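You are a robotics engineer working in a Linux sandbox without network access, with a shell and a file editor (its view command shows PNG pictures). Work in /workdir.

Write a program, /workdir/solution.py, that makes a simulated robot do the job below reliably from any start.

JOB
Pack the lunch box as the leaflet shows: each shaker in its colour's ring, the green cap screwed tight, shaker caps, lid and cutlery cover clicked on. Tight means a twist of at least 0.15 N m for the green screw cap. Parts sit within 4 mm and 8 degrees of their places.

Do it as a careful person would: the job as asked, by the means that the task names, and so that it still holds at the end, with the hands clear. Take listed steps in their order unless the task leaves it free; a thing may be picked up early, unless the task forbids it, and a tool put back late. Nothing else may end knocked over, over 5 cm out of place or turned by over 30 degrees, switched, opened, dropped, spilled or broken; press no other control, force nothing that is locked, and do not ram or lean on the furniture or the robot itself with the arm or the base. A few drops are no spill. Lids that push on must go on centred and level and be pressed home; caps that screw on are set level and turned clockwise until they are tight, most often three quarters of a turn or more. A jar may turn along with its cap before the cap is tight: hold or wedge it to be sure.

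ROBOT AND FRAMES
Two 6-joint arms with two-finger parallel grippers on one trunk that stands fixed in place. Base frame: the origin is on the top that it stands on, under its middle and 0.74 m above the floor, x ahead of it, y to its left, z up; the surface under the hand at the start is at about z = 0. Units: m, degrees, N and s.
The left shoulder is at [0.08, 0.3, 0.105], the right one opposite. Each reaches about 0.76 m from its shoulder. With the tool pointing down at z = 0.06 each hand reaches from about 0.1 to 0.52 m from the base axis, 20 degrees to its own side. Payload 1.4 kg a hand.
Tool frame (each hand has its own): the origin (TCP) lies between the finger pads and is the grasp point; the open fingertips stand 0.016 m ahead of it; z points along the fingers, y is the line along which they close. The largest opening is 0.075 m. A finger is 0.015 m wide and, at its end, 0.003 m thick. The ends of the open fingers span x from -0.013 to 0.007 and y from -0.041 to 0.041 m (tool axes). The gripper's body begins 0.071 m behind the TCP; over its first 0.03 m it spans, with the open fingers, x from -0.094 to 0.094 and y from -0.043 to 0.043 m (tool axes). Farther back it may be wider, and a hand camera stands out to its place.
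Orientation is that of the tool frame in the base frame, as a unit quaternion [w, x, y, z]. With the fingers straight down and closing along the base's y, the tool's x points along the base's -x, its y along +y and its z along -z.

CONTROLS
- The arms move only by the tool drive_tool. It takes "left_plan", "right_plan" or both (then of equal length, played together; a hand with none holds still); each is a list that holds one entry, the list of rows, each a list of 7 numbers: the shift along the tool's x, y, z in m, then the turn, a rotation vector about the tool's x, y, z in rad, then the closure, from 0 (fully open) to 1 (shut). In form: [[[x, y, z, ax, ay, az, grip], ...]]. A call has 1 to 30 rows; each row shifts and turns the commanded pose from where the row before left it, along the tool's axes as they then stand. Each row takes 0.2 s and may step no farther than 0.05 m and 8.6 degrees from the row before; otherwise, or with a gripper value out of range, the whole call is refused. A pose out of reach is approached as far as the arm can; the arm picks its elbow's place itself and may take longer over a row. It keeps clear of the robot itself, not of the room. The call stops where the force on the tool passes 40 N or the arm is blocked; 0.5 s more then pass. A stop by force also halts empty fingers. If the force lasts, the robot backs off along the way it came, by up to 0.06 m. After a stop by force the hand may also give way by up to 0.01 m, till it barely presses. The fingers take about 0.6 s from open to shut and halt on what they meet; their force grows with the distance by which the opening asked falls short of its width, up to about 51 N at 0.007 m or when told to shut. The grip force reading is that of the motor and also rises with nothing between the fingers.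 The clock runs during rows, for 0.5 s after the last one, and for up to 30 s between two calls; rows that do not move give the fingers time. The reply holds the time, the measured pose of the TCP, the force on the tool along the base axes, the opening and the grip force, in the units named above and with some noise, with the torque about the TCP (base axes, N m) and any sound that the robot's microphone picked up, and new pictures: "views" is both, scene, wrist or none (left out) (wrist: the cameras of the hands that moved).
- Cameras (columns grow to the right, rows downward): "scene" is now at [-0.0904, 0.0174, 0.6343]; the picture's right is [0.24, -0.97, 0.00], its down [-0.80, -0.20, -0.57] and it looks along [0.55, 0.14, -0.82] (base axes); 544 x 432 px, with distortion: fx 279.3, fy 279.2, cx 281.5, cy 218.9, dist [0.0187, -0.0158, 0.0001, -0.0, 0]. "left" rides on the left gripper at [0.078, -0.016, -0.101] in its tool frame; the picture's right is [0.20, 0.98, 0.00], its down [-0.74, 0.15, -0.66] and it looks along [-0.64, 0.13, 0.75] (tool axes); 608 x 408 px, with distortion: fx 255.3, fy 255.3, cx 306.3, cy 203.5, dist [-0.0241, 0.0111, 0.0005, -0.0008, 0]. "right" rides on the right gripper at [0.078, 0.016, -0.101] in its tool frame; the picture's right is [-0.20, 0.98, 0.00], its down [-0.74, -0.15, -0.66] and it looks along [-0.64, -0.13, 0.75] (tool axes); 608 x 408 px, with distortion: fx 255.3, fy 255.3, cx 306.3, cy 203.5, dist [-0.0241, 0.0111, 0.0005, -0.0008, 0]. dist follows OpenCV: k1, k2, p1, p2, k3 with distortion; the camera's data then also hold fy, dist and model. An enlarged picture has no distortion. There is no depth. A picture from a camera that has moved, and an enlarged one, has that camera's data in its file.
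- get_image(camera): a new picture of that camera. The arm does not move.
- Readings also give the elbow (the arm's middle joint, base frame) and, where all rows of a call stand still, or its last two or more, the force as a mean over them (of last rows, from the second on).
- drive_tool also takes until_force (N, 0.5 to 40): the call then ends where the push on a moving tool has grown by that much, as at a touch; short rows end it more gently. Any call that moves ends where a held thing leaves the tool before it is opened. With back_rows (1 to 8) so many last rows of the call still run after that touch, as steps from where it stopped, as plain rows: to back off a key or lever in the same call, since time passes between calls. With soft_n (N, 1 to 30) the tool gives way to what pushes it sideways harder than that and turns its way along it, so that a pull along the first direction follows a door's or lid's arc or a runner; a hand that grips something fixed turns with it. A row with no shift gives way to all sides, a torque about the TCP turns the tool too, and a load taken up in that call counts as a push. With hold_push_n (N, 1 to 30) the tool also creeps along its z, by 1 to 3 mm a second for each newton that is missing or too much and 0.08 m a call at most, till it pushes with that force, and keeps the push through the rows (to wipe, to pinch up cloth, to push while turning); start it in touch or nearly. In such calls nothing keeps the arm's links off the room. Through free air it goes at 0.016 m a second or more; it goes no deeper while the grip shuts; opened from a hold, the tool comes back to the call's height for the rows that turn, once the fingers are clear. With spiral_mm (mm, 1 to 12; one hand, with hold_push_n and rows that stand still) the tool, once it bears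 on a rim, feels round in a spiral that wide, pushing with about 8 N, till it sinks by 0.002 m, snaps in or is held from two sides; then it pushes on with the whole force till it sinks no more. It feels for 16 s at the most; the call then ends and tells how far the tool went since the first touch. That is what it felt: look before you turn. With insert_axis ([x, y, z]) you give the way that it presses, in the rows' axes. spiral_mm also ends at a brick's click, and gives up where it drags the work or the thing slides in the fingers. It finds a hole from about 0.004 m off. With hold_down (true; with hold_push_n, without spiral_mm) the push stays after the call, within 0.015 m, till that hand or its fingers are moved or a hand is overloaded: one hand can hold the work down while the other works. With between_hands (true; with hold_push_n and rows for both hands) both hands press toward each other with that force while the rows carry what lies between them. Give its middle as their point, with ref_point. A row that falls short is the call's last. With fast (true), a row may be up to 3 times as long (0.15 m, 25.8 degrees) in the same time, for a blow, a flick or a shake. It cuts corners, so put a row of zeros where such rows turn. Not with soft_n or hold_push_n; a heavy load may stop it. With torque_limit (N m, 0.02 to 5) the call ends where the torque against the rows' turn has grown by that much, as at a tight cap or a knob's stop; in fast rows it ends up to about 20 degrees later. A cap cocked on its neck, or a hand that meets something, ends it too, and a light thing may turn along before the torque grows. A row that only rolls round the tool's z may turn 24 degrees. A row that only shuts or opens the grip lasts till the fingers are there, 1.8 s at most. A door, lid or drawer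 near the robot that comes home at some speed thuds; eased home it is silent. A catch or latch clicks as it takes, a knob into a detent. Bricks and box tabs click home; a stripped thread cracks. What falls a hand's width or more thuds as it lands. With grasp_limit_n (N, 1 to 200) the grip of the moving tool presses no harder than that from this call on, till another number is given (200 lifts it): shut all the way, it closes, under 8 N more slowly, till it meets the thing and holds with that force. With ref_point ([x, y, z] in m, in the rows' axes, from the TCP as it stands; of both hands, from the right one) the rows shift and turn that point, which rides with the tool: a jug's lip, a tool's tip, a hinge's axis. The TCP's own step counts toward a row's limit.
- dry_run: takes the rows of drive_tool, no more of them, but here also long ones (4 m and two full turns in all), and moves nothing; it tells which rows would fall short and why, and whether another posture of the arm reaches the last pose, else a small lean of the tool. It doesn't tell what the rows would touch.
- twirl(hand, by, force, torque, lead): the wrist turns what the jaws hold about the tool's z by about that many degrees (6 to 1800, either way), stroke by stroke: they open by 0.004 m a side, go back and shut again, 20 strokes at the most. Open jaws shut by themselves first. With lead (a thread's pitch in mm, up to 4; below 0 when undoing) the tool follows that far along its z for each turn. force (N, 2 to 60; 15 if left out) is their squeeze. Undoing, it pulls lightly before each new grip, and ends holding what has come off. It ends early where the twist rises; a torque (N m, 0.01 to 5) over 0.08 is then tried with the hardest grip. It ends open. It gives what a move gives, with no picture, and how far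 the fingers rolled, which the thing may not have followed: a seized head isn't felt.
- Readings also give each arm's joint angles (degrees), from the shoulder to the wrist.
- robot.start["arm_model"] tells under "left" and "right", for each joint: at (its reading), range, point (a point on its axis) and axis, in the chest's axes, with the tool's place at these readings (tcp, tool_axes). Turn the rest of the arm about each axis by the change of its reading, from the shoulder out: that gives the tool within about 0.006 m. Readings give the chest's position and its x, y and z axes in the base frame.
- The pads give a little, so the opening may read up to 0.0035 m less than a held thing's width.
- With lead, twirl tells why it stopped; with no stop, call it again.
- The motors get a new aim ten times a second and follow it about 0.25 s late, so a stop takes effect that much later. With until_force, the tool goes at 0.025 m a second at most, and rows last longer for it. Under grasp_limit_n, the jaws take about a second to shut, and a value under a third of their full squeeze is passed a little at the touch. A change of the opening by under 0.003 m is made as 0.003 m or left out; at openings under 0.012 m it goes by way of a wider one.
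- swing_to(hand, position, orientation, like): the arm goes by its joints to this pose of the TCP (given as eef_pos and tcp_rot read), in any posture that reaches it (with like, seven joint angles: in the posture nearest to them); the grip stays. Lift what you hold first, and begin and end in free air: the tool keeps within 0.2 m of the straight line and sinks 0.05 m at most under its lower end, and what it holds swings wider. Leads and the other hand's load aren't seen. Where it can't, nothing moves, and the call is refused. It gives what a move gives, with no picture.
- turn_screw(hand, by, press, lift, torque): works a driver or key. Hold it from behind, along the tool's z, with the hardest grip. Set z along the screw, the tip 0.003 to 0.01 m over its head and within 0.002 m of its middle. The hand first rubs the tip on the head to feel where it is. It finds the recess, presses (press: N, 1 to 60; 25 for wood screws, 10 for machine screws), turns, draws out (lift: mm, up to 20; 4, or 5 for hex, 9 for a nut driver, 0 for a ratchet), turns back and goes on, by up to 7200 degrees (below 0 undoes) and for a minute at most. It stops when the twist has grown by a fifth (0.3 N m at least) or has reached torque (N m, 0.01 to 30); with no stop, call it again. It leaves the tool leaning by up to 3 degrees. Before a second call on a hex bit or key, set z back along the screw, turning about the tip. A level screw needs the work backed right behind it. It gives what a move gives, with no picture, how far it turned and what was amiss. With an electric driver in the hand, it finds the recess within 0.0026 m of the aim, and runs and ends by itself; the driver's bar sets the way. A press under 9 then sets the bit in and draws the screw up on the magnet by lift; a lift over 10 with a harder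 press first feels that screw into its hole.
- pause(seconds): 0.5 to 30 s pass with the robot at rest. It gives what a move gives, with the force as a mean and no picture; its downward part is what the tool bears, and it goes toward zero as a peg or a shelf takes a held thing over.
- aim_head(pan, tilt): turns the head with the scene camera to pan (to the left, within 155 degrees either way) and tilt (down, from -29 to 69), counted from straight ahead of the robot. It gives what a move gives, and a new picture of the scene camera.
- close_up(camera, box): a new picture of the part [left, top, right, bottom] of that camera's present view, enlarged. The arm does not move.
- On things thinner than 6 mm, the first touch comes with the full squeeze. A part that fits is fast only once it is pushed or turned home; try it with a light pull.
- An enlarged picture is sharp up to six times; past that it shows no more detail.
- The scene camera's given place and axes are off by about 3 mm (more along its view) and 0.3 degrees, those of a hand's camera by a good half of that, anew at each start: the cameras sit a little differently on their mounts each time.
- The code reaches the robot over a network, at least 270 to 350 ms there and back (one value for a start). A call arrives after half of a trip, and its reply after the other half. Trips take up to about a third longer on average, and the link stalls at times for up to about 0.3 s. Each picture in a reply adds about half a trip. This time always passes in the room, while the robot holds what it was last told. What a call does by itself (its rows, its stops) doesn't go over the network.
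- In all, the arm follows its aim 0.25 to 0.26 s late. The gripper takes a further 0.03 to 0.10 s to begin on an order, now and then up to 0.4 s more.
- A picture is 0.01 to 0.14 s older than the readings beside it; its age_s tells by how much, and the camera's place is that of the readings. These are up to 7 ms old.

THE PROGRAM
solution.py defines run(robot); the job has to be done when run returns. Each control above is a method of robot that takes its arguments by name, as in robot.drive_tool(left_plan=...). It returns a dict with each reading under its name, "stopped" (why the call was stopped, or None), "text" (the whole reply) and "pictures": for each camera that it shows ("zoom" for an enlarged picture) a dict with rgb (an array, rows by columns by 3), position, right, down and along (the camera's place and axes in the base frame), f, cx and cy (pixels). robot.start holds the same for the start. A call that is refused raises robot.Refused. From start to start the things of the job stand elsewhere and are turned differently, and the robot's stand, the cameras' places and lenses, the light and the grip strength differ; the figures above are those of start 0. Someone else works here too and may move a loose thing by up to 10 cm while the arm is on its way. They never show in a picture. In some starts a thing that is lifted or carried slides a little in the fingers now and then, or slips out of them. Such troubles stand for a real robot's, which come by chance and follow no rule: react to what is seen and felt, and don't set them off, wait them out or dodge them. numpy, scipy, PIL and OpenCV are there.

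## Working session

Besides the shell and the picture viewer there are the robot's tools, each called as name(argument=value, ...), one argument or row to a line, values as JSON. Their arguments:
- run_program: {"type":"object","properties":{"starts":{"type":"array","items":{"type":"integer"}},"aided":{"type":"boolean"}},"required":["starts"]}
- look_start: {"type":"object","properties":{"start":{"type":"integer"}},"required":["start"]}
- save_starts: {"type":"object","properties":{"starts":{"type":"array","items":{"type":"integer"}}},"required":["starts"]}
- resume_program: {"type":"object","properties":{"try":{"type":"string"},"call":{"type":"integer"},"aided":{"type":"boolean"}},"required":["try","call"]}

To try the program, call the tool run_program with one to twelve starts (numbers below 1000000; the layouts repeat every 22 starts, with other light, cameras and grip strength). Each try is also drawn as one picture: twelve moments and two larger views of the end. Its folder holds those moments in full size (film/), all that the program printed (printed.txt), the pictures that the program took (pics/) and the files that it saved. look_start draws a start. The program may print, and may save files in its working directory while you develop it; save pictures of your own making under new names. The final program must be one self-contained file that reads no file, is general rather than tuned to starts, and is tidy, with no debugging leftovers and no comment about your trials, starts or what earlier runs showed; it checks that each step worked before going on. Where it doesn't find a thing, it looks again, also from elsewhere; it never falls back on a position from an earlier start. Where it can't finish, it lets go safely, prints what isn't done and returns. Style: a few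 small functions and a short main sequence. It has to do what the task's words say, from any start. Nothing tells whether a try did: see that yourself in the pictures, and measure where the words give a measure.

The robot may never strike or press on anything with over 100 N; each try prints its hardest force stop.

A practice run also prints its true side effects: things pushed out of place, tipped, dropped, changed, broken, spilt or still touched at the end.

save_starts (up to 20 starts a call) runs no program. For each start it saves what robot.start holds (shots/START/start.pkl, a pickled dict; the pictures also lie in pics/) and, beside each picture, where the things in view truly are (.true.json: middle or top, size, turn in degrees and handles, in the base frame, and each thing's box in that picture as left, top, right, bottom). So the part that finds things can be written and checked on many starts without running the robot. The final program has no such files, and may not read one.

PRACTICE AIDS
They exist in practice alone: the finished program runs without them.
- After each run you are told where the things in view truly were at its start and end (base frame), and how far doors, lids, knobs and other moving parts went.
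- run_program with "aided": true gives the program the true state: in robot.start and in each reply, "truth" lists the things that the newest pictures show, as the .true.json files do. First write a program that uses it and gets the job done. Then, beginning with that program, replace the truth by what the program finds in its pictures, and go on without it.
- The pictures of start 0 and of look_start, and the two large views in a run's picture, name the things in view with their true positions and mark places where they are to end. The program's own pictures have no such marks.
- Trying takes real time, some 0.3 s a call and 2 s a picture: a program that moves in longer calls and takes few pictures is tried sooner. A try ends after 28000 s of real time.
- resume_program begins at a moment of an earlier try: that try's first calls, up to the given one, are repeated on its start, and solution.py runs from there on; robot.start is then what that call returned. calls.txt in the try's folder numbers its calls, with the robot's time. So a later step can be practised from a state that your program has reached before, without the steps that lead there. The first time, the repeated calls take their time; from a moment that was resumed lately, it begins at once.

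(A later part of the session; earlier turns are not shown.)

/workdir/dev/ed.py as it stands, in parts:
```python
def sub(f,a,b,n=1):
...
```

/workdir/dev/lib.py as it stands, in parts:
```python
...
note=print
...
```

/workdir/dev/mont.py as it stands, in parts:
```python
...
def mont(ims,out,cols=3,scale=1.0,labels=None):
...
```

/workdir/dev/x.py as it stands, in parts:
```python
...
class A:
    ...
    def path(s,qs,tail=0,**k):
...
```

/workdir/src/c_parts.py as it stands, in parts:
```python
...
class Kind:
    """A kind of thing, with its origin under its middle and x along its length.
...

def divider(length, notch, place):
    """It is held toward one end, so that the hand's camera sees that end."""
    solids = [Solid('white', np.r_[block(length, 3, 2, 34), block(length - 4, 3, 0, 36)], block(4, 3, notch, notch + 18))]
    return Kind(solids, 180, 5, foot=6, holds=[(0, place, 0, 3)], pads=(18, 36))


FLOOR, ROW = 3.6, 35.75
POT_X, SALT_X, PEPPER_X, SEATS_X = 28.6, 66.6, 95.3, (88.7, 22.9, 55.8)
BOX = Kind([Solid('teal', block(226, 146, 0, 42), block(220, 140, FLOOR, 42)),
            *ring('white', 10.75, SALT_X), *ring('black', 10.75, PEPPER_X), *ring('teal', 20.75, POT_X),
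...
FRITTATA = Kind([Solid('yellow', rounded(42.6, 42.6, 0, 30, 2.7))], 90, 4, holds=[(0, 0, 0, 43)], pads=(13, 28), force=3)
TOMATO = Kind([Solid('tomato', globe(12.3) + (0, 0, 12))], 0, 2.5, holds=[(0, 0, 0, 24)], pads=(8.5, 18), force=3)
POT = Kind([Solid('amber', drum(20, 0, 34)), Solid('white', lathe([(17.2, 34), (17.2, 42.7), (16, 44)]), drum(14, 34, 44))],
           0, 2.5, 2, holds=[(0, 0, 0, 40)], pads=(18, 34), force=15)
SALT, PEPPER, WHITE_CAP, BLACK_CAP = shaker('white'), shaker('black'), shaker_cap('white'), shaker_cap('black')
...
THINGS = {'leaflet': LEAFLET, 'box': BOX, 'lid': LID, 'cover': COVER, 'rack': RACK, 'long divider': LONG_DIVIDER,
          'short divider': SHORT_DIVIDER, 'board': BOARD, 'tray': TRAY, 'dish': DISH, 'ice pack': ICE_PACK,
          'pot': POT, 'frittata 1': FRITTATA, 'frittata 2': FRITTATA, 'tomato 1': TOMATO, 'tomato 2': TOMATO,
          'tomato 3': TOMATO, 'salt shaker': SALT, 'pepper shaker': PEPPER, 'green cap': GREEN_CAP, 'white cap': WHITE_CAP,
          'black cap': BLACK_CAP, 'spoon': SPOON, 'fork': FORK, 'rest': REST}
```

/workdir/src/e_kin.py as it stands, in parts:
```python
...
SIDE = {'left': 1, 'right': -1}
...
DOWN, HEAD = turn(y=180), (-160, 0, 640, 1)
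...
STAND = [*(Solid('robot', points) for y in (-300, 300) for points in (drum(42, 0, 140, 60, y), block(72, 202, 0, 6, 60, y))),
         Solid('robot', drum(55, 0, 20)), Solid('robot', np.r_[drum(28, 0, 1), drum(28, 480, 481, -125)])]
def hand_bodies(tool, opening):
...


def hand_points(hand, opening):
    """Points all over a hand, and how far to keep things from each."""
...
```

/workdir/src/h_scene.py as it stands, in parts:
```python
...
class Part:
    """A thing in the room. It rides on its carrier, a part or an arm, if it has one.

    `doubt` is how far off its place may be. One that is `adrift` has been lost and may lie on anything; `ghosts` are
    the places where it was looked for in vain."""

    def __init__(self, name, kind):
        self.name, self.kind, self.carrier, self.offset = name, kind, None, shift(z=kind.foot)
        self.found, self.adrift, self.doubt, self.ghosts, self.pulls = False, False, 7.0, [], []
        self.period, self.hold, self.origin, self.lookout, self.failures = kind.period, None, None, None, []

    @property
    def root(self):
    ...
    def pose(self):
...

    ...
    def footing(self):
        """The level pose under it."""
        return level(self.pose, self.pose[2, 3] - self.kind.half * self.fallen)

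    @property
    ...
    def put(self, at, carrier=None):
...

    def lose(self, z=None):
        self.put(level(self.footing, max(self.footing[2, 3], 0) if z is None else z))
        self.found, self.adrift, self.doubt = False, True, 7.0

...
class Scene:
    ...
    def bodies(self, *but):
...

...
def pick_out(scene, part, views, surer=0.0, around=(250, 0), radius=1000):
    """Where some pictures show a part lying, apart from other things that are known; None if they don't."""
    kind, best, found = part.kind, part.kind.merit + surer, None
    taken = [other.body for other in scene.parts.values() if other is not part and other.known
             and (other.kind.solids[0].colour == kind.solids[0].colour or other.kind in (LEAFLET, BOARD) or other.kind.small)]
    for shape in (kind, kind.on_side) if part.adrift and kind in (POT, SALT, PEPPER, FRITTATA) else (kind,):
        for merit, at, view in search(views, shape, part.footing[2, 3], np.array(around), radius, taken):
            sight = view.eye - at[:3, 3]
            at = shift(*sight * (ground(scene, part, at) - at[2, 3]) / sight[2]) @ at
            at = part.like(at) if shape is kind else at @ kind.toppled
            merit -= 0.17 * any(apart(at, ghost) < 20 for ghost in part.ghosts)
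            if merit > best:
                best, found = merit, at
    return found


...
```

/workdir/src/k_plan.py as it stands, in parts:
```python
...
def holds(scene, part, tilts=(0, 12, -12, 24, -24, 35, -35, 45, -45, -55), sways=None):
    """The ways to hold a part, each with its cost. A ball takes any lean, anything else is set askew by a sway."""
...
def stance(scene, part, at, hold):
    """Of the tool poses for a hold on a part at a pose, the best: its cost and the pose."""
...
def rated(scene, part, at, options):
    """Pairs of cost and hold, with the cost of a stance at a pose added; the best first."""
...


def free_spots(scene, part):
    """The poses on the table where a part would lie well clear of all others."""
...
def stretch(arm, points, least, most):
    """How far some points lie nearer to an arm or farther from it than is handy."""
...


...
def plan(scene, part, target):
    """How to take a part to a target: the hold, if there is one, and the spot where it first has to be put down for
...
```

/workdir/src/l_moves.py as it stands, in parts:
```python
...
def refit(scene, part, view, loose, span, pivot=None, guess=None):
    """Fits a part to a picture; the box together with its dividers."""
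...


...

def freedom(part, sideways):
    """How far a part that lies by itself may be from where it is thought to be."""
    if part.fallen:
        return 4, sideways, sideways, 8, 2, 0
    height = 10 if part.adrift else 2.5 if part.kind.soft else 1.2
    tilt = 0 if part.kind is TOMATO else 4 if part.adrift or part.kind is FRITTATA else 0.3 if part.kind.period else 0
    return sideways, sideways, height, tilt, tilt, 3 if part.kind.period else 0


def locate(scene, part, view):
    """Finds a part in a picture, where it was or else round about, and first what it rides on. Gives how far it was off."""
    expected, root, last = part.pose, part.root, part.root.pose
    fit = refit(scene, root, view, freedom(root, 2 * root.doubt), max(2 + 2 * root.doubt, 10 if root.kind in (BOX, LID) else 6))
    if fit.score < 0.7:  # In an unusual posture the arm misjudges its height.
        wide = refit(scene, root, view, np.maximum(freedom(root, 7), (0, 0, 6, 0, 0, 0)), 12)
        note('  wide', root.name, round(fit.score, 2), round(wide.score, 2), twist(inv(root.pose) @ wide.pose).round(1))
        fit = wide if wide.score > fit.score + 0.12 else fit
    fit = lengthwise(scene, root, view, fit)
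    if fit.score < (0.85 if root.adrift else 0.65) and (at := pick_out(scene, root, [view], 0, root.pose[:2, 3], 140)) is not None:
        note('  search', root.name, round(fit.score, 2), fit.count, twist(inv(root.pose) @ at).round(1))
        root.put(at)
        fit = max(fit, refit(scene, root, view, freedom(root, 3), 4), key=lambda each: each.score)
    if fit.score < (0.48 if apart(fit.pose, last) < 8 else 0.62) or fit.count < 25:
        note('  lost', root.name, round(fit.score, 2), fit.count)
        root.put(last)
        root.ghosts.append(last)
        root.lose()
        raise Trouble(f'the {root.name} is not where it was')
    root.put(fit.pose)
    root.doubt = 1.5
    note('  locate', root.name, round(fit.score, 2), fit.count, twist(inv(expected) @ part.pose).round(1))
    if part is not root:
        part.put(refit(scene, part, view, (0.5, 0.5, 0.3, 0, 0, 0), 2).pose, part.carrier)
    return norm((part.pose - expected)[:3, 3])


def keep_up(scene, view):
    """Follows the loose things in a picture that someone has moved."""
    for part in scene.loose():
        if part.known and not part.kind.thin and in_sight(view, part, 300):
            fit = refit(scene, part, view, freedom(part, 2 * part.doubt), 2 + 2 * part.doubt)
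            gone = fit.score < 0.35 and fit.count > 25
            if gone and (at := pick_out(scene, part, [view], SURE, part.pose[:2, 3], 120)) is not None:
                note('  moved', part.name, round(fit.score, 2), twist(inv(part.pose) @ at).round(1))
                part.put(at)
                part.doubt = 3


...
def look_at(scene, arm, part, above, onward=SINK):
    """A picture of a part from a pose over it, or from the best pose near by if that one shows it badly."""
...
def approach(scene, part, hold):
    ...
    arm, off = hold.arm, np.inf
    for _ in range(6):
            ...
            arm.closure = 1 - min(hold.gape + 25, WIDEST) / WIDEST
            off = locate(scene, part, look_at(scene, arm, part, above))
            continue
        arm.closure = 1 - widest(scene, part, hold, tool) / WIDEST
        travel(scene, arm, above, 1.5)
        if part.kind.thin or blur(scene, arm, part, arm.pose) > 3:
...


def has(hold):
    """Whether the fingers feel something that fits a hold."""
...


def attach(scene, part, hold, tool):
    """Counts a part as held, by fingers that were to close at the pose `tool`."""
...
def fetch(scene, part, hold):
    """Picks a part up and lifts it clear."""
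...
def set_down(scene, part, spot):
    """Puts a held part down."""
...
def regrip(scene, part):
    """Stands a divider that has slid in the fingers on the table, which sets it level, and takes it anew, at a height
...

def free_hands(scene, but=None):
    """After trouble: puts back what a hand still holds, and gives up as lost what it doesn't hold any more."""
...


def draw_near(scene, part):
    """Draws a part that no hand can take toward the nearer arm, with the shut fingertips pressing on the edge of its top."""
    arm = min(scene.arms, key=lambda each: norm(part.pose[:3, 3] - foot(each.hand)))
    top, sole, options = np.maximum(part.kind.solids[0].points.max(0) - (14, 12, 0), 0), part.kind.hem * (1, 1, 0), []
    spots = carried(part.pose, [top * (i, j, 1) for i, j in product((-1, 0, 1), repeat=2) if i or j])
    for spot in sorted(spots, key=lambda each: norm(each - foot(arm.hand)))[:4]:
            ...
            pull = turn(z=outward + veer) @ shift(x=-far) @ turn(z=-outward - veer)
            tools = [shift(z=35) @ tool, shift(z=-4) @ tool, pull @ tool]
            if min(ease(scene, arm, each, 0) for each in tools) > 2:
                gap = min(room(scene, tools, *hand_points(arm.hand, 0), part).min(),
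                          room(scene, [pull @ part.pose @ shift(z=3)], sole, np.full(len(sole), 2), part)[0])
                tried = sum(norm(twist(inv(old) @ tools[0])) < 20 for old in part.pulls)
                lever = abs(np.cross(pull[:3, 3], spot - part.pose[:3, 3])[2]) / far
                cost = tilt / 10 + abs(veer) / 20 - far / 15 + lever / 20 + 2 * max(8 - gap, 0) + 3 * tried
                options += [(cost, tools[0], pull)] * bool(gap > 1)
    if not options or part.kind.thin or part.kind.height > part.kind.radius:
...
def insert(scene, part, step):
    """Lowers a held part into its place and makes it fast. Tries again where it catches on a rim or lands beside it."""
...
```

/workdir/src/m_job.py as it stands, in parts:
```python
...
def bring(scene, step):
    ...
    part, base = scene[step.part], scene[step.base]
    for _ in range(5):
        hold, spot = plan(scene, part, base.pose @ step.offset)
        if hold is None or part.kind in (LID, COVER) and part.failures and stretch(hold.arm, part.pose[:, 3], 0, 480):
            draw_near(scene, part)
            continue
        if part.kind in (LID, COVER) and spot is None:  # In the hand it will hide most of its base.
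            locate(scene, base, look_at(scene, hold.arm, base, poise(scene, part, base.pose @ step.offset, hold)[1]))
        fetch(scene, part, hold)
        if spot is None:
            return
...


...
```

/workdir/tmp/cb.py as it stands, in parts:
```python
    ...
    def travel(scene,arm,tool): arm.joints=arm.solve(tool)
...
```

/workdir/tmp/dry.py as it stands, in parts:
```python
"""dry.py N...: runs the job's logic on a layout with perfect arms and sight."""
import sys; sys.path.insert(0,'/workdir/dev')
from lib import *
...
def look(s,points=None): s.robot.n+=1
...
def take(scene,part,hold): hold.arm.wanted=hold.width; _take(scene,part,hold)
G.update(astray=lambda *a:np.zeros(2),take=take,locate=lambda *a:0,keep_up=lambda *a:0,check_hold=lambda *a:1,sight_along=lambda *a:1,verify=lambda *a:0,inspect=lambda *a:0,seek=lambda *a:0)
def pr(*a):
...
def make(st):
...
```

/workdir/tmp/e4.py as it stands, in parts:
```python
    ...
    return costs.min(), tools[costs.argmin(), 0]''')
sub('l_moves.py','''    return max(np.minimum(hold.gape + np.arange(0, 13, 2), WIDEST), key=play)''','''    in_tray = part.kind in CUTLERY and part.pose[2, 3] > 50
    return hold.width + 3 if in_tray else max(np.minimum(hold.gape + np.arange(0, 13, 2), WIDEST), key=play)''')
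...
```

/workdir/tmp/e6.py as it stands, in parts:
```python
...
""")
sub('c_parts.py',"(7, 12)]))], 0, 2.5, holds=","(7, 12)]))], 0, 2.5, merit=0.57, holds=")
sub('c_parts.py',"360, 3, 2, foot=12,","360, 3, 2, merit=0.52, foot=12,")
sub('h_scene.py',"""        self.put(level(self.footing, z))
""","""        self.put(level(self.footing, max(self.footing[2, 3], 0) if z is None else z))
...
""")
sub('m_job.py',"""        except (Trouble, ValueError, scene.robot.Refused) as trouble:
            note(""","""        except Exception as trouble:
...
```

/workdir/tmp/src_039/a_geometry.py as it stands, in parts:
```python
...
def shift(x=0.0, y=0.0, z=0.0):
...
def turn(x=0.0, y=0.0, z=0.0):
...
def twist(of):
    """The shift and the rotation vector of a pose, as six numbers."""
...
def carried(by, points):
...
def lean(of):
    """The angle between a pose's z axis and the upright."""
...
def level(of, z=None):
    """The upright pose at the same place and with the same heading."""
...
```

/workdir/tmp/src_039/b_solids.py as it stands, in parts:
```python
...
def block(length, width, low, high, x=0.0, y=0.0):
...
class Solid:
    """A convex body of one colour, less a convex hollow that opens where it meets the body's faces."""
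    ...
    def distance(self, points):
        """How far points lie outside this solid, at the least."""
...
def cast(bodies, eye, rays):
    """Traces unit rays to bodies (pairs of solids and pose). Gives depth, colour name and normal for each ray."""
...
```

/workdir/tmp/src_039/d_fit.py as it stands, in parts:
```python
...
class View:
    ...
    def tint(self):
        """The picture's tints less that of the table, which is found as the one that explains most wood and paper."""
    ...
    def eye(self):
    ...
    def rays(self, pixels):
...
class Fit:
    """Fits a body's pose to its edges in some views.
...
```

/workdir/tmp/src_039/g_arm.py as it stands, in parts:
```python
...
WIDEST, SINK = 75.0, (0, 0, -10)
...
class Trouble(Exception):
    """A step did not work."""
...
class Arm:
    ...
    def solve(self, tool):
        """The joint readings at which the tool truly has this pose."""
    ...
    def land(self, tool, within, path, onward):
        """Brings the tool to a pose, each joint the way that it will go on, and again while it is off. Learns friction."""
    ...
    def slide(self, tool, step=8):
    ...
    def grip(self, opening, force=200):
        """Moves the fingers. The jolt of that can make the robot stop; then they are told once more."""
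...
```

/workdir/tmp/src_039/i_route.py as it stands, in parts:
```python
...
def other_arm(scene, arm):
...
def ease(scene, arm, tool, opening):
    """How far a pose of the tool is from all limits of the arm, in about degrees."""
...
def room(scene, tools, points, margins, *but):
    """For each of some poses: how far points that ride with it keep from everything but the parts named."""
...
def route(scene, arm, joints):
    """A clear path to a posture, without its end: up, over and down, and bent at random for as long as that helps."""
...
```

```bash
cd /workdir; cp -r src tmp/src_049; cat > tmp/e1.py <<'EOF'
import sys; sys.path.insert(0,'/workdir/dev')
from ed import *
# draw_near
sub('l_moves.py','''def draw_near(scene, part):''','''def berth(scene, part, at):
    """How far the sole of a part at a pose keeps from all other things."""
    sole = carried(at, part.kind.hem * (1, 1, 0) + (0, 0, 3))
    return min(solid.distance(carried(inv(other), sole)).min()
               for solids, other in [*scene.bodies(part), (STAND, np.eye(4))] for solid in solids)


def draw_near(scene, part):''')
sub('l_moves.py','''    top, sole, options = np.maximum(part.kind.solids[0].points.max(0) - (14, 12, 0), 0), part.kind.hem * (1, 1, 0), []
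''','''    top, options = np.maximum(part.kind.solids[0].points.max(0) - (14, 12, 0), 0), []
''')
sub('l_moves.py','''            tools = [shift(z=35) @ tool, shift(z=-4) @ tool, pull @ tool]
''','''            tools = [shift(z=35) @ tool, shift(z=-4) @ tool, shift(*pull[:3, 3] / 2) @ tool, pull @ tool]
''')
sub('l_moves.py','''                gap = min(room(scene, tools, *hand_points(arm.hand, 0), part).min(),
                          room(scene, [pull @ part.pose @ shift(z=3)], sole, np.full(len(sole), 2), part)[0])
''','''                clear = berth(scene, part, pull @ part.pose)
                gap = min(room(scene, tools, *hand_points(arm.hand, 0), part).min(), clear - 2)
''')
sub('l_moves.py','''                cost = tilt / 10 + abs(veer) / 20 - far / 15 + lever / 20 + 2 * max(8 - gap, 0) + 3 * tried
''','''                cost = tilt / 10 + (abs(veer) + lever) / 20 - far / 15 + 2 * max(8 - gap, 0) + max(40 - clear, 0) / 6 + 3 * tried
''')
# twins
sub('h_scene.py','''    the places where it was looked for in vain."""''','''    the places where it was looked for in vain. `shade` is its brightness, between black and white till it is seen from near."""''')
sub('h_scene.py','''        self.found, self.adrift, self.doubt, self.ghosts, self.pulls = False, False, 7.0, [], []
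''','''        self.found, self.adrift, self.doubt, self.shade, self.ghosts, self.pulls = False, False, 7.0, -0.6, [], []
''')
sub('l_moves.py','''def keep_up(scene, view):''','''def tell_apart(scene, arm, part):
    """Makes sure from near by that a part isn't its twin of the other colour: from afar, white in shade passes for black."""
    for black, white in ((scene['pepper shaker'], scene['salt shaker']), (scene['black cap'], scene['white cap'])):
        if part in (black, white) and black.carrier is white.carrier is None:
            view = arm.look(part.hem)
            pixels = np.mgrid[4:view.size[0]:8, 4:view.size[1]:8].reshape(2, -1).T
            columns, rows = pixels[cast([part.body, *view.screens], view.eye, view.rays(pixels))[1] == part.kind.solids[0].colour].T
            if len(rows) > 20:
                part.shade = np.median(view.tint[rows, columns, 0])
            note('  shade', part.name, round(part.shade, 2), len(rows))
            if black.shade > white.shade:
                for name in ('offset', 'found', 'adrift', 'doubt', 'shade'):
                    vars(black)[name], vars(white)[name] = vars(white)[name], vars(black)[name]
                raise Trouble(f'the {black.name} and the {white.name} were mixed up')


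def keep_up(scene, view):''')
sub('l_moves.py','''            off = locate(scene, part, look_at(scene, arm, part, above))
            continue
''','''            off = locate(scene, part, look_at(scene, arm, part, above))
            tell_apart(scene, arm, part)
            continue
''')
sub('../tmp/dry.py','G.update(astray=','G.update(tell_apart=lambda *a:0,astray=')
EOF
python3 tmp/e1.py; python3 tmp/dry.py 16 20 | cut -c300-900
```

```text
fork 22 l12.0 !!draw -0.38666448578670654 [-57.  68.  29.  36.  93. -87.] [391. 899.  55.] [-103.  -40.] | cover 9 l45.0
-81.  25.  86.  43.  90.   0.] [132. 739.  75.] [-83. -72.] | lid 1 l0.0 | spoon 35 l35.0* | spoon 18 l0.0 | fork 32 l35.0* | fork 18 l0.0 !!draw -1.6921704486169817 [-61.  57.  51.  26.  87.  87.] [430. 849.  55.] [-89. -65.] !!draw -2.463896500860939 [-66.  50.  51.  52.  88.  86.] [338. 806.  59.] [-103.  -40.] | cover 17 l45.0* | cover 0 l0.0
```

```bash
cd /workdir; cat > tmp/e2.py <<'EOF'
import sys; sys.path.insert(0,'/workdir/dev')
from ed import *
sub('l_moves.py','''def freedom(part, sideways):''','''def propped(scene, part, view, fit):
    """A part that has fallen may lean on something or lie on it. So unless a fit is good, such poses are tried."""
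    if fit.score > 0.85 or not part.adrift or part.kind is TOMATO:
        return fit
    span, fits = 4 + part.kind.radius / 7, []
    tilts = [turn()] + [turn(z=way) @ turn(y=tilt) @ turn(z=-way) for tilt in (10, 22, 36) for way in range(0, 360, 45)]
    for tilt, height in product(tilts, (0, 20, 42) if not part.kind.small else (part.footing[2, 3],)):
        at = shift(*part.pose[:3, 3]) @ tilt @ shift(*-part.pose[:3, 3]) @ part.pose
        at = shift(z=height - carried(at, part.kind.hem)[:, 2].min()) @ at
        fits.append(Fit([view], part.kind.solids, at, (span, span, 10, 6, 6, 6), span, scene.bodies(part), most=300))
    fits = [refit(scene, part, view, (6, 6, 6, 4, 4, 4), span / 2.5, guess=each.pose)
            for each in sorted(fits, key=lambda each: -each.score * min(each.count, 100))[:5]]
    other = max(fits, key=lambda each: each.score * (carried(each.pose, part.kind.hem)[:, 2].min() > -7))
    note('  propped', part.name, round(fit.score, 2), round(other.score, 2), other.count, twist(inv(part.pose) @ other.pose).round(1))
    return other if other.score > max(fit.score + 0.1, 0.7) else fit


def freedom(part, sideways):''')
sub('l_moves.py','''        fit = max(fit, refit(scene, root, view, freedom(root, 3), 4), key=lambda each: each.score)
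''','''        fit = max(fit, refit(scene, root, view, freedom(root, 3), 4), key=lambda each: each.score)
    fit = propped(scene, root, view, fit)
''')
EOF
python3 tmp/e2.py; for r in 033_start114 046_start65; do echo "== $r"; grep -v "^#\|settle\|blur\|clasp" runs/$r/log.txt | cut -c1-150 | sed -n 1,400p | grep -n -A14 "^Trouble.*\(left the tool\|slipped out\)" | head -50; done; ls runs/033_start114/film runs/046_start65/film runs/051_start318/film
```

```text
== 033_start114
15:Trouble: the right arm was stopped: stopped in row 7 (right hand): the held thing left the tool; the commanded pose is now the measured one
16---- long divider # 101
17-plan long divider 2.0 ('right', 12.0) None 1.8 0.1
18-  side view 0.79 [-78.  37.  15.   0.   0. -80.]
19-  locate long divider 0.97 369 [ 2.   2.1  5.9 -0.5  0.4  0.5]
20-  grasp long divider [ 0.1  0.9 -0.1 -0.1  0.1 -0. ] opening 2.2 3 56.6
21-  along long divider 0.98 262 -3.34 0.89 [-3.3  0.7  0.1 -0.2 -0.  -0. ]
22-  locate box 0.84 677 [-3.5 -0.4 -1.8 -0.1 -0.1 -0.4]
23-  along long divider 0.96 304 -2.62 0.88 [-2.6  1.7 -0.  -0.5  0.   0.6]
24-  regrip [160.  40.   0.  -0.  -0.  90.]
25-  along long divider 0.99 182 17.47 -0.41 [17.4  0.5 -0.3  0.6  0.1  0.3]
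26-  locate box 0.83 681 [-0.7  0.2  0.6 -0.1 -0.   0.1]
27-  along long divider 0.98 200 -0.4 0.3 [-0.4 -0.4  0.  -0.1 -0.  -0.3]
28-    at [ 0.1 -0.2  1.5 -0.4  0.1  0.1]
29-    at [-4.   1.4 -2.9 -0.7 -0.3  0.5]
== 046_start65
178:Trouble: the left arm was stopped: stopped in row 6 (left hand): the held thing left the tool; the commanded pose is now the measured one
179---- long divider # 566
180-  comb left [318. 374. 140.] 47 [False]
181-  comb left [268. 477. 110.] 41 [False]
182-  comb left [548. 624. 162.] 39 [False]
183-  comb left [426. -60. 129.] 39 [False]
184-  comb left [188. 245. 101.] 37 [False]
185-  comb left [220. 599. 110.] 35 [False]
186-  comb left [307. 317. 120.] 31 [False]
187-  comb left [486. 585. 110.] 14 [False]
188-  comb left [401. 673. 102.] 11 [False]
189-  comb right [ 54.  93. 137.] 11 [False]
190-  comb left [468. -36.  98.] 10 [False]
191-  comb left [255. 508. 123.] 10 [False]
192-  comb right [227. -62. 104.] 6 [False]
runs/033_start114/film:
00_0s.png
01_38s.png
02_128s.png
03_217s.png
04_308s.png
05_347s.png
06_514s.png
07_634s.png
08_786s.png
09_976s.png
10_1348s.png
11_1532s.png

runs/046_start65/film:
00_0s.png
01_636s.png
02_1505s.png
03_1727s.png
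04_1990s.png
05_2031s.png
06_2120s.png
07_2136s.png
08_2311s.png
09_2321s.png
10_2348s.png
11_2518s.png

runs/051_start318/film:
00_0s.png
01_977s.png
02_1605s.png
03_1904s.png
04_2180s.png
05_2480s.png
06_2491s.png
07_2522s.png
08_2793s.png
09_2805s.png
10_2836s.png
11_3085s.png
```

```bash
cd /workdir; cat > tmp/ho.py <<'EOF'
import sys; sys.path.insert(0,'/workdir/tmp')
from dry import *
scene=make(16)
for p in scene.parts.values(): p.found=False
FLAT=shift(0,18,1.5)@turn(x=90)
res=[]
for name,place,a in (('long divider',-55,30),):
  part=scene[name]
  for x,y,z,phi,veer in product((180,220,260,300,340),(-40,0,40),(90,130),(35,45,55),(-20,0,20)):
    row=[]
    for G_ in scene.arms:
        s=SIDE[G_.hand]; P=other_arm(scene,G_)
        offer=pose((x,s*y,z),(0,0,90+90*s+veer*s))@turn(x=phi)
        eg=[min(ease(scene,G_,offer@shift(z=up)@h.grasp,30) for up in (0,90)) for c,h in holds(scene,part,(-12,0,12,24,35)) if h.arm is G_]
        flat=offer@inv(FLAT)
        ep=[min(ease(scene,P,flat@shift(a,0,16+up)@turn(z=sp)@DOWN,40) for up in (0,90)) for sp in (0,180)]
        row+=[*eg,*ep]
    res.append((min(row),x,y,z,phi,veer,*row))
print(np.array(sorted(res,reverse=True))[:14].round())
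EOF
python3 tmp/ho.py; python3 - <<'EOF'
import sys; sys.path.insert(0,'/workdir/dev')
from mont import mont
import cv2,glob
fs=[sorted(glob.glob('/workdir/runs/%s/film/*.png'%r))[-1] for r in ('033_start114','046_start65','051_start318')]
mont([cv2.imread(f)[:,:,::-1] for f in fs],'/workdir/tmp/a.png',3,1)
EOF
```

```text
[[-38. 180.  40. 130.  35.  20.  22.  14.  -2. -20. -38. -25.  32.  18.  19.  14.  -1. -21.  29. -34.]
 [-38. 180.  40.  90.  35.  20.  27.  14.  -2. -20. -38. -25.  36.  26.  20.   7.  -4. -21.  35. -34.]
 [-38. 180.   0. 130.  45.  20.  30.  20.   6. -13. -35. -30.  17.  31.  18.   7.  -5. -26.  15. -38.]
 [-38. 180.   0.  90.  45.  20.  29.  20.   6. -13. -35. -30.  26.  25.  11.  -1.  -6. -26.  24. -38.]
 [-40. 180. -40. 130.  55.  20.  32.  25.  14.  -2. -25. -31.   7.  22.  10.   4.  -5. -28.   5. -40.]
 [-40. 180. -40.  90.  55.  20.  24.  23.  14.  -2. -25. -31.  16.  14.   2.  -3.  -5. -28.  15. -40.]
 [-43. 220.  40. 130.  35.  20.  15.   3. -11. -27. -43. -36.  26.  17.  21.  21.  16.   1.  22. -42.]
 [-43. 220.  40.  90.  35.  20.  15.   3. -11. -27. -43. -36.  34.  25.  28.  24.  14.   1.  31. -42.]
 [-43. 180. -40. 130.  35.   0.   5.  -4. -16. -29. -43.  -1.  27.  19.  25.  15.   4.  -2.  27. -23.]
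 [-43. 180. -40.  90.  35.   0.   5.  -4. -16. -29. -43.  -1.  25.  28.  20.   7.  -4.  -7.  35. -23.]
 [-46. 220.   0. 130.  45.  20.  20.  10.  -4. -22. -42. -41.  13.  35.  35.  25.  14.  -3.  10. -46.]
 [-46. 220.   0.  90.  45.  20.  20.  10.  -4. -22. -42. -41.  22.  34.  28.  17.  11.  -3.  20. -46.]
 [-47. 220. -40. 130.  55.  20.  25.  17.   5. -12. -36. -42.   4.  35.  28.  21.  12.  -5.   2. -47.]
 [-47. 220. -40.  90.  55.  20.  25.  17.   5. -12. -36. -42.  13.  28.  21.  14.   7.  -5.  11. -47.]]
```

View /workdir/tmp/a.png

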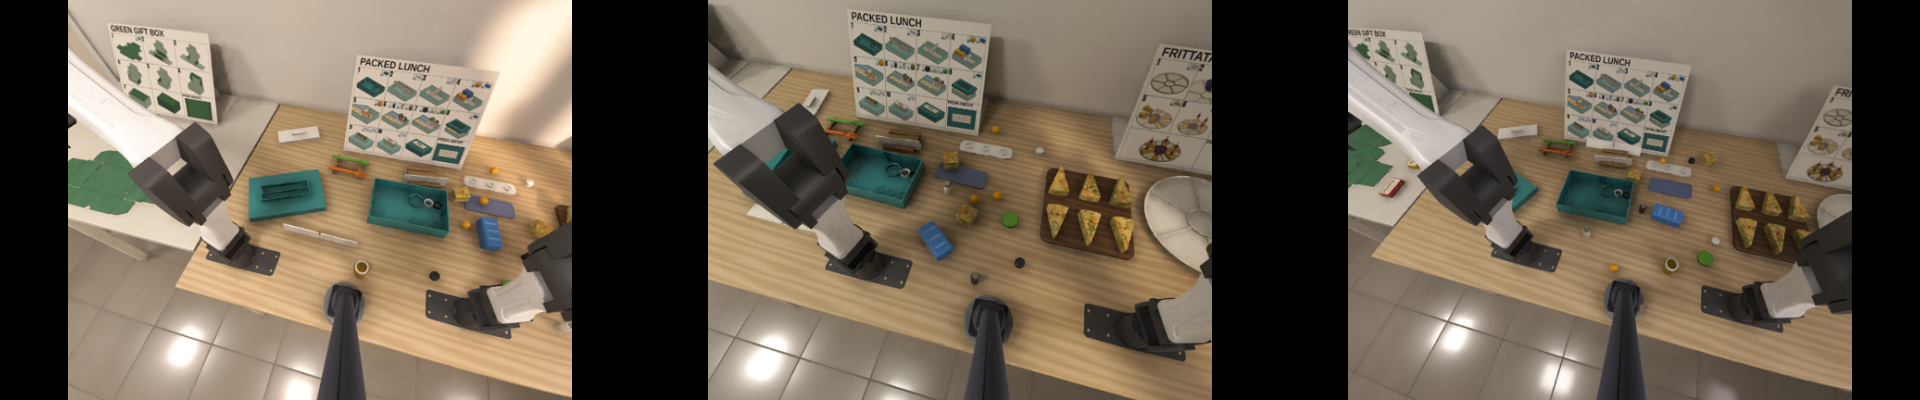

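```bash
cd /workdir; cat > tmp/ho.py <<'EOF'
import sys; sys.path.insert(0,'/workdir/tmp')
from dry import *
scene=make(16)
for p in scene.parts.values(): p.found=False
FLAT=shift(0,18,1.5)@turn(x=90)
part=scene['long divider']; a=30
for G_ in scene.arms:
  s=SIDE[G_.hand]; P=other_arm(scene,G_)
  for c,h in holds(scene,part,(-12,0,12,24,35)):
    if h.arm is not G_: continue
    for sp,pt in product((0,180),(0,24,-12)):
        g=inv(FLAT)@shift(a,0,16)@turn(z=sp)@turn(y=-pt)@DOWN
        res=[]; t=time.time()
        for x,veer,pitch,phi in product((180,240,300),(-40,-20,0,20,40),(-30,0,30),(35,55)):
            offer=pose((x,0,150),(0,0,90+90*s+veer))@turn(y=pitch)@turn(x=phi)
            e=min(min(ease(scene,G_,offer@shift(z=up)@h.grasp,30),ease(scene,P,offer@shift(y=up)@g,40)) for up in (0,90))
            res.append((e,x,veer,pitch,phi))
        print(G_.hand,h.tilt,sp,pt,np.array(max(res)).round(),sum(r[0]>5 for r in res))
EOF
python3 tmp/ho.py
```

```text
left -12 0 0 [  1. 180.   0.  30.  35.] 0
left -12 0 24 [ -7. 180.   0.  30.  55.] 0
left -12 0 -12 [  1. 180.   0.  30.  35.] 0
left -12 180 0 [ 21. 240.  40.  30.  55.] 8
left -12 180 24 [ 29. 180.  20.   0.  55.] 20
left -12 180 -12 [ 14. 240.  20.  30.  35.] 4
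left 0 0 0 [ -2. 180.   0.  30.  35.] 0
left 0 0 24 [-10. 180.   0.  30.  35.] 0
left 0 0 -12 [ -2. 180.   0.  30.  35.] 0
left 0 180 0 [ 22. 240.  40.  30.  55.] 10
left 0 180 24 [ 22. 240.  40.  30.  55.] 17
left 0 180 -12 [ 14. 180.  20.  30.  35.] 5
left 12 0 0 [ -8. 180.   0.  30.  35.] 0
left 12 0 24 [-10. 180.   0.  30.  35.] 0
left 12 0 -12 [ -6. 180.  20.  30.  55.] 0
left 12 180 0 [ 20. 180.  40.  30.  55.] 8
left 12 180 24 [ 21. 180.  40.   0.  55.] 15
left 12 180 -12 [ 15. 180.  20.  30.  35.] 5
left 24 0 0 [-10. 180.  20.  30.  55.] 0
left 24 0 24 [-16. 180.   0.  30.  35.] 0
left 24 0 -12 [ -6. 180.  20.  30.  55.] 0
left 24 180 0 [ 25. 180.  40.  30.  55.] 5
left 24 180 24 [ 25. 180.  40.  30.  55.] 12
left 24 180 -12 [ 13. 180.  40.  30.  55.] 3
left 35 0 0 [-13. 180.  20.  30.  55.] 0
left 35 0 24 [-22. 300.  40.  30.  35.] 0
left 35 0 -12 [-13. 180.  20.  30.  55.] 0
left 35 180 0 [ 17. 180.  40.  30.  55.] 3
left 35 180 24 [ 17. 180.  40.  30.  55.] 7
left 35 180 -12 [ 13. 180.  40.  30.  55.] 1
right -12 0 0 [ 38. 300.   0. -30.  55.] 26
right -12 0 24 [ 42. 300.   0. -30.  55.] 36
right -12 0 -12 [ 31. 300.   0. -30.  35.] 21
right -12 180 0 [ 19. 180.  20. -30.  55.] 5
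right -12 180 24 [ 16. 180.  20. -30.  55.] 3
right -12 180 -12 [ 16. 240.  20. -30.  55.] 8
right 0 0 0 [ 40. 300.   0. -30.  35.] 29
right 0 0 24 [ 35. 300. -20. -30.  35.] 39
right 0 0 -12 [ 36. 300.   0. -30.  35.] 24
right 0 180 0 [ 17. 180.  20. -30.  55.] 7
right 0 180 24 [ 19. 180.  40. -30.  35.] 5
right 0 180 -12 [ 18. 240.  20. -30.  55.] 10
right 12 0 0 [ 40. 300.  20. -30.  35.] 34
right 12 0 24 [ 35. 300.   0.   0.  55.] 43
right 12 0 -12 [ 40. 300.  20. -30.  35.] 30
right 12 180 0 [ 24. 240.  40. -30.  35.] 14
right 12 180 24 [ 26. 180.  40. -30.  35.] 8
right 12 180 -12 [ 20. 180.  20.   0.  55.] 17
right 24 0 0 [ 35. 300.  40. -30.  35.] 38
right 24 0 24 [ 35. 300.   0.   0.  55.] 42
right 24 0 -12 [ 35. 300.  40. -30.  35.] 34
right 24 180 0 [ 24. 180.  20.   0.  55.] 20
right 24 180 24 [ 19. 180.  40. -30.  35.] 12
right 24 180 -12 [ 25. 180.  20.   0.  55.] 23
right 35 0 0 [ 36. 300.  20.   0.  35.] 36
right 35 0 24 [ 37. 300.   0.   0.  35.] 41
right 35 0 -12 [ 36. 300.  20.   0.  35.] 30
right 35 180 0 [ 29. 180.  20.   0.  35.] 19
right 35 180 24 [ 27. 180.  40.   0.  55.] 12
right 35 180 -12 [ 29. 180.  20.   0.  35.] 22
```

```bash
cd /workdir; cat > tmp/e3.py <<'EOF'
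import sys; sys.path.insert(0,'/workdir/dev')
from ed import *
sub('c_parts.py','''def divider(length, notch, place):
    """It is held toward one end, so that the hand's camera sees that end."""
    solids = [Solid('white', np.r_[block(length, 3, 2, 34), block(length - 4, 3, 0, 36)], block(4, 3, notch, notch + 18))]
    return Kind(solids, 180, 5, foot=6, holds=[(0, place, 0, 3)], pads=(18, 36))
''','''def divider(length, notch, place):
    """It is held toward one end, so that the hand's camera sees that end. Lying flat it is held by its edges."""
    shape = np.r_[block(length, 3, 2, 34), block(length - 4, 3, 0, 36)], block(4, 3, notch, notch + 18)
    kind = Kind([Solid('white', *shape)], 180, 5, foot=6, holds=[(0, place, 0, 3)], pads=(18, 36))
    kind.toppled = shift(0, 18, 1.5) @ turn(x=90)
    kind.on_side = Kind([Solid('white', *(carried(kind.toppled, points) for points in shape))], 180, 4,
                        holds=[(0, along, 0, 36) for along in (-42, -56)], pads=(-1.5, 3), force=25)
    return kind
''')
sub('h_scene.py','''        return level(self.pose, self.pose[2, 3] - self.kind.half * self.fallen)
''','''        return level(self.pose, self.pose[2, 3] - self.kind.toppled[2, 3] * self.fallen)
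''')
sub('h_scene.py','''    def lose(self, z=None):
''','''    def lay(self, flat):
        """Counts a divider as a thing that lies flat, or as one that stands."""
        upright = THINGS[self.name]
        if upright.thin and flat == self.kind.thin:
            self.kind = upright.on_side if flat else upright
            self.offset = self.offset @ (inv(upright.toppled) if flat else upright.toppled)

    def lose(self, z=None):
        self.lay(False)
''')
sub('h_scene.py','''if part.adrift and kind in (POT, SALT, PEPPER, FRITTATA) else''','''if part.adrift and (kind.thin or kind in (POT, SALT, PEPPER, FRITTATA)) else''')
sub('l_moves.py','''def free_hands(scene, but=None):''','''def find_notch(scene, part):
    """Finds on which side a divider that is held flat has its notch."""
    arm = part.carrier
    view = arm.look(carried(part.pose, block(40, 36, 0, 3)))
    fits = [refit(scene, part, view, (3, 1, 1, 1, 1, 1), 5, guess=part.pose @ pose((along, 0, 0), (0, 0, spin)))
            for spin in (0, 180) for along in (0, -6, 6)]
    note('  notch', [round(fit.score, 2) for fit in fits])
    part.put(max(fits, key=lambda fit: fit.score).pose, arm)


def meeting(scene, part, options):
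    """Where a held divider can pass to the other hand: that hand's hold, of some, its grasp, and the divider's pose."""
    found = []
    for hold, x, veer, pitch, roll in product(options, (180, 230, 280), range(-50, 51, 20), (-30, -15, 0, 15, 30), (35, 55)):
        grasp = turn(z=180 * (inv(part.offset)[0, 3] < 0)) @ hold.grasp
        at = pose((x, 0, 160), (0, 0, 90 + 90 * SIDE[hold.arm.hand] + veer)) @ turn(y=pitch) @ turn(x=roll)
        spare = min(ease(scene, arm, at @ tool @ shift(z=back), 40)
                    for arm, tool in ((part.carrier, inv(part.offset)), (hold.arm, grasp)) for back in (0, -90))
        found.append((min(spare, 15) - abs(pitch) / 10 - 2 * options.index(hold), spare, hold, grasp, at))
    _, spare, *best = max(found, key=lambda option: option[0])
    note('  meeting', round(spare), best[0].tilt, twist(best[2]).round())
    if spare < 2:
        raise Trouble(f'the hands cannot meet with the {part.name}')
    return best


def pass_over(scene, part, options):
    """Passes a divider that is held by its edges to the other hand, which takes its faces with one of some holds."""
    giver, back = part.carrier, shift(z=-90)
    hold, grasp, at = meeting(scene, part, options)
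    taker, offer, near = hold.arm, at @ inv(part.offset), at @ grasp @ shift(z=-40)
    travel(scene, giver, offer @ back)
    taker.closure = 1 - 28 / WIDEST
    taker.land(at @ grasp @ back, np.inf, route(scene, taker, taker.solve(at @ grasp @ back)), near[:3, 2] * 10)
    giver.slide(offer)
    taker.land(near, 1.5, (), near[:3, 2] * 10)
    view = taker.look()
    view.screens += hand_bodies(giver.pose, giver.opening)
    fit = refit(scene, part, view, (5, 5, 5, 2, 2, 2), 12)
    note('  offered', round(fit.score, 2), twist(inv(part.pose) @ fit.pose).round(1), twist(inv(at) @ part.pose).round(1))
    tool = (fit.pose if fit.score > 0.6 else part.pose) @ grasp
    taker.slide(tool, 3)
    taker.grip(0, part.kind.force)
    note('  taken', twist(inv(tool) @ taker.pose).round(1), taker.opening, taker.clench, giver.opening)
    giver.grip(50)
    giver.slide(offer @ back)
    attach(scene, part, hold, tool)
    taker.slide(tool @ back)
    if not has(hold):
        raise Trouble(f'the {part.name} was lost between the hands')


def stand_up(scene, part, target):
    """Picks up a divider that lies flat. It passes to a hand that can take it to a target, or else is laid where the
    other hand can pick it up."""
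    gives = [hold for _, hold in rated(scene, part, target, holds(scene, part))]
    part.lay(True)
    takes = rated(scene, part, part.steady, holds(scene, part, (0, 12, -12, 24, -24, 35, 45)))
    if not takes:
        return draw_near(scene, part)
    _, edges = min(takes, key=lambda option: option[0] + 40 * all(hold.arm is option[1].arm for hold in gives))
    other = other_arm(scene, edges.arm)
    note('stand up', edges.arm.hand, edges.tilt, round(_, 1), twist(part.pose).round())
    fetch(scene, part, edges)
    if faces := [hold for hold in gives if hold.arm is other][:3]:
        find_notch(scene, part)
        part.lay(False)
        pass_over(scene, part, faces)
        return regrip(scene, part)
    spots = sorted(free_spots(scene, part), key=lambda spot: sum(stretch(arm, spot[:3, 3], 250, 370) for arm in scene.arms))
    set_down(scene, part, min(spots[:60], key=lambda spot: sum(stance(scene, part, spot, edges._replace(arm=arm))[0] for arm in scene.arms)))


def free_hands(scene, but=None):''')
sub('m_job.py','''    for _ in range(5):
        hold, spot = plan(scene, part, base.pose @ step.offset)
''','''    for _ in range(5):
        part.lay(False)
        if part.kind.thin and lean(part.pose) > 45:
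            stand_up(scene, part, base.pose @ step.offset)
            if part.carrier:
                return
            continue
        hold, spot = plan(scene, part, base.pose @ step.offset)
''')
EOF
python3 tmp/e3.py; grep -n "toppled\|\.half" src/*.py | cut -c1-170
```

```text
src/c_parts.py:37:        self.radius, (self.half, _, self.height) = norm(self.points[:, :2], axis=1).max(), self.points.max(0)
src/c_parts.py:40:        self.toppled = shift(z=self.half) @ turn(y=90) @ shift(z=-self.height / 2)
src/c_parts.py:44:        """The kind of thing that this one is when it has toppled."""
src/c_parts.py:45:        return Kind([Solid(solid.colour, carried(self.toppled, solid.points)) for solid in self.solids], 360, 3, len(self.solids))
src/c_parts.py:80:    kind.toppled = shift(0, 18, 1.5) @ turn(x=90)
src/c_parts.py:81:    kind.on_side = Kind([Solid('white', *(carried(kind.toppled, points) for points in shape))], 180, 4,
src/h_scene.py:36:        return level(self.pose, self.pose[2, 3] - self.kind.toppled[2, 3] * self.fallen)
src/h_scene.py:60:            self.offset = self.offset @ (inv(upright.toppled) if flat else upright.toppled)
src/h_scene.py:121:            at = part.like(at) if shape is kind else at @ kind.toppled
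src/k_plan.py:16:            middle = max(middle, x.max() + 2 - part.kind.half) if tilt > 0 else min(middle, x.min() - 2 + part.kind.half)
src/k_plan.py:35:    return [shift(-kind.half - out, 0, up) @ turn(y=-np.degrees(dip / kind.half)) @ shift(kind.half)
src/k_plan.py:101:            spot = spot @ turn(z=heading(foot(hold.arm.hand) - spot[:3, 3]) + veer) @ part.kind.toppled
src/l_moves.py:130:    corner = np.array([-part.kind.half, 0, part.kind.height])
```

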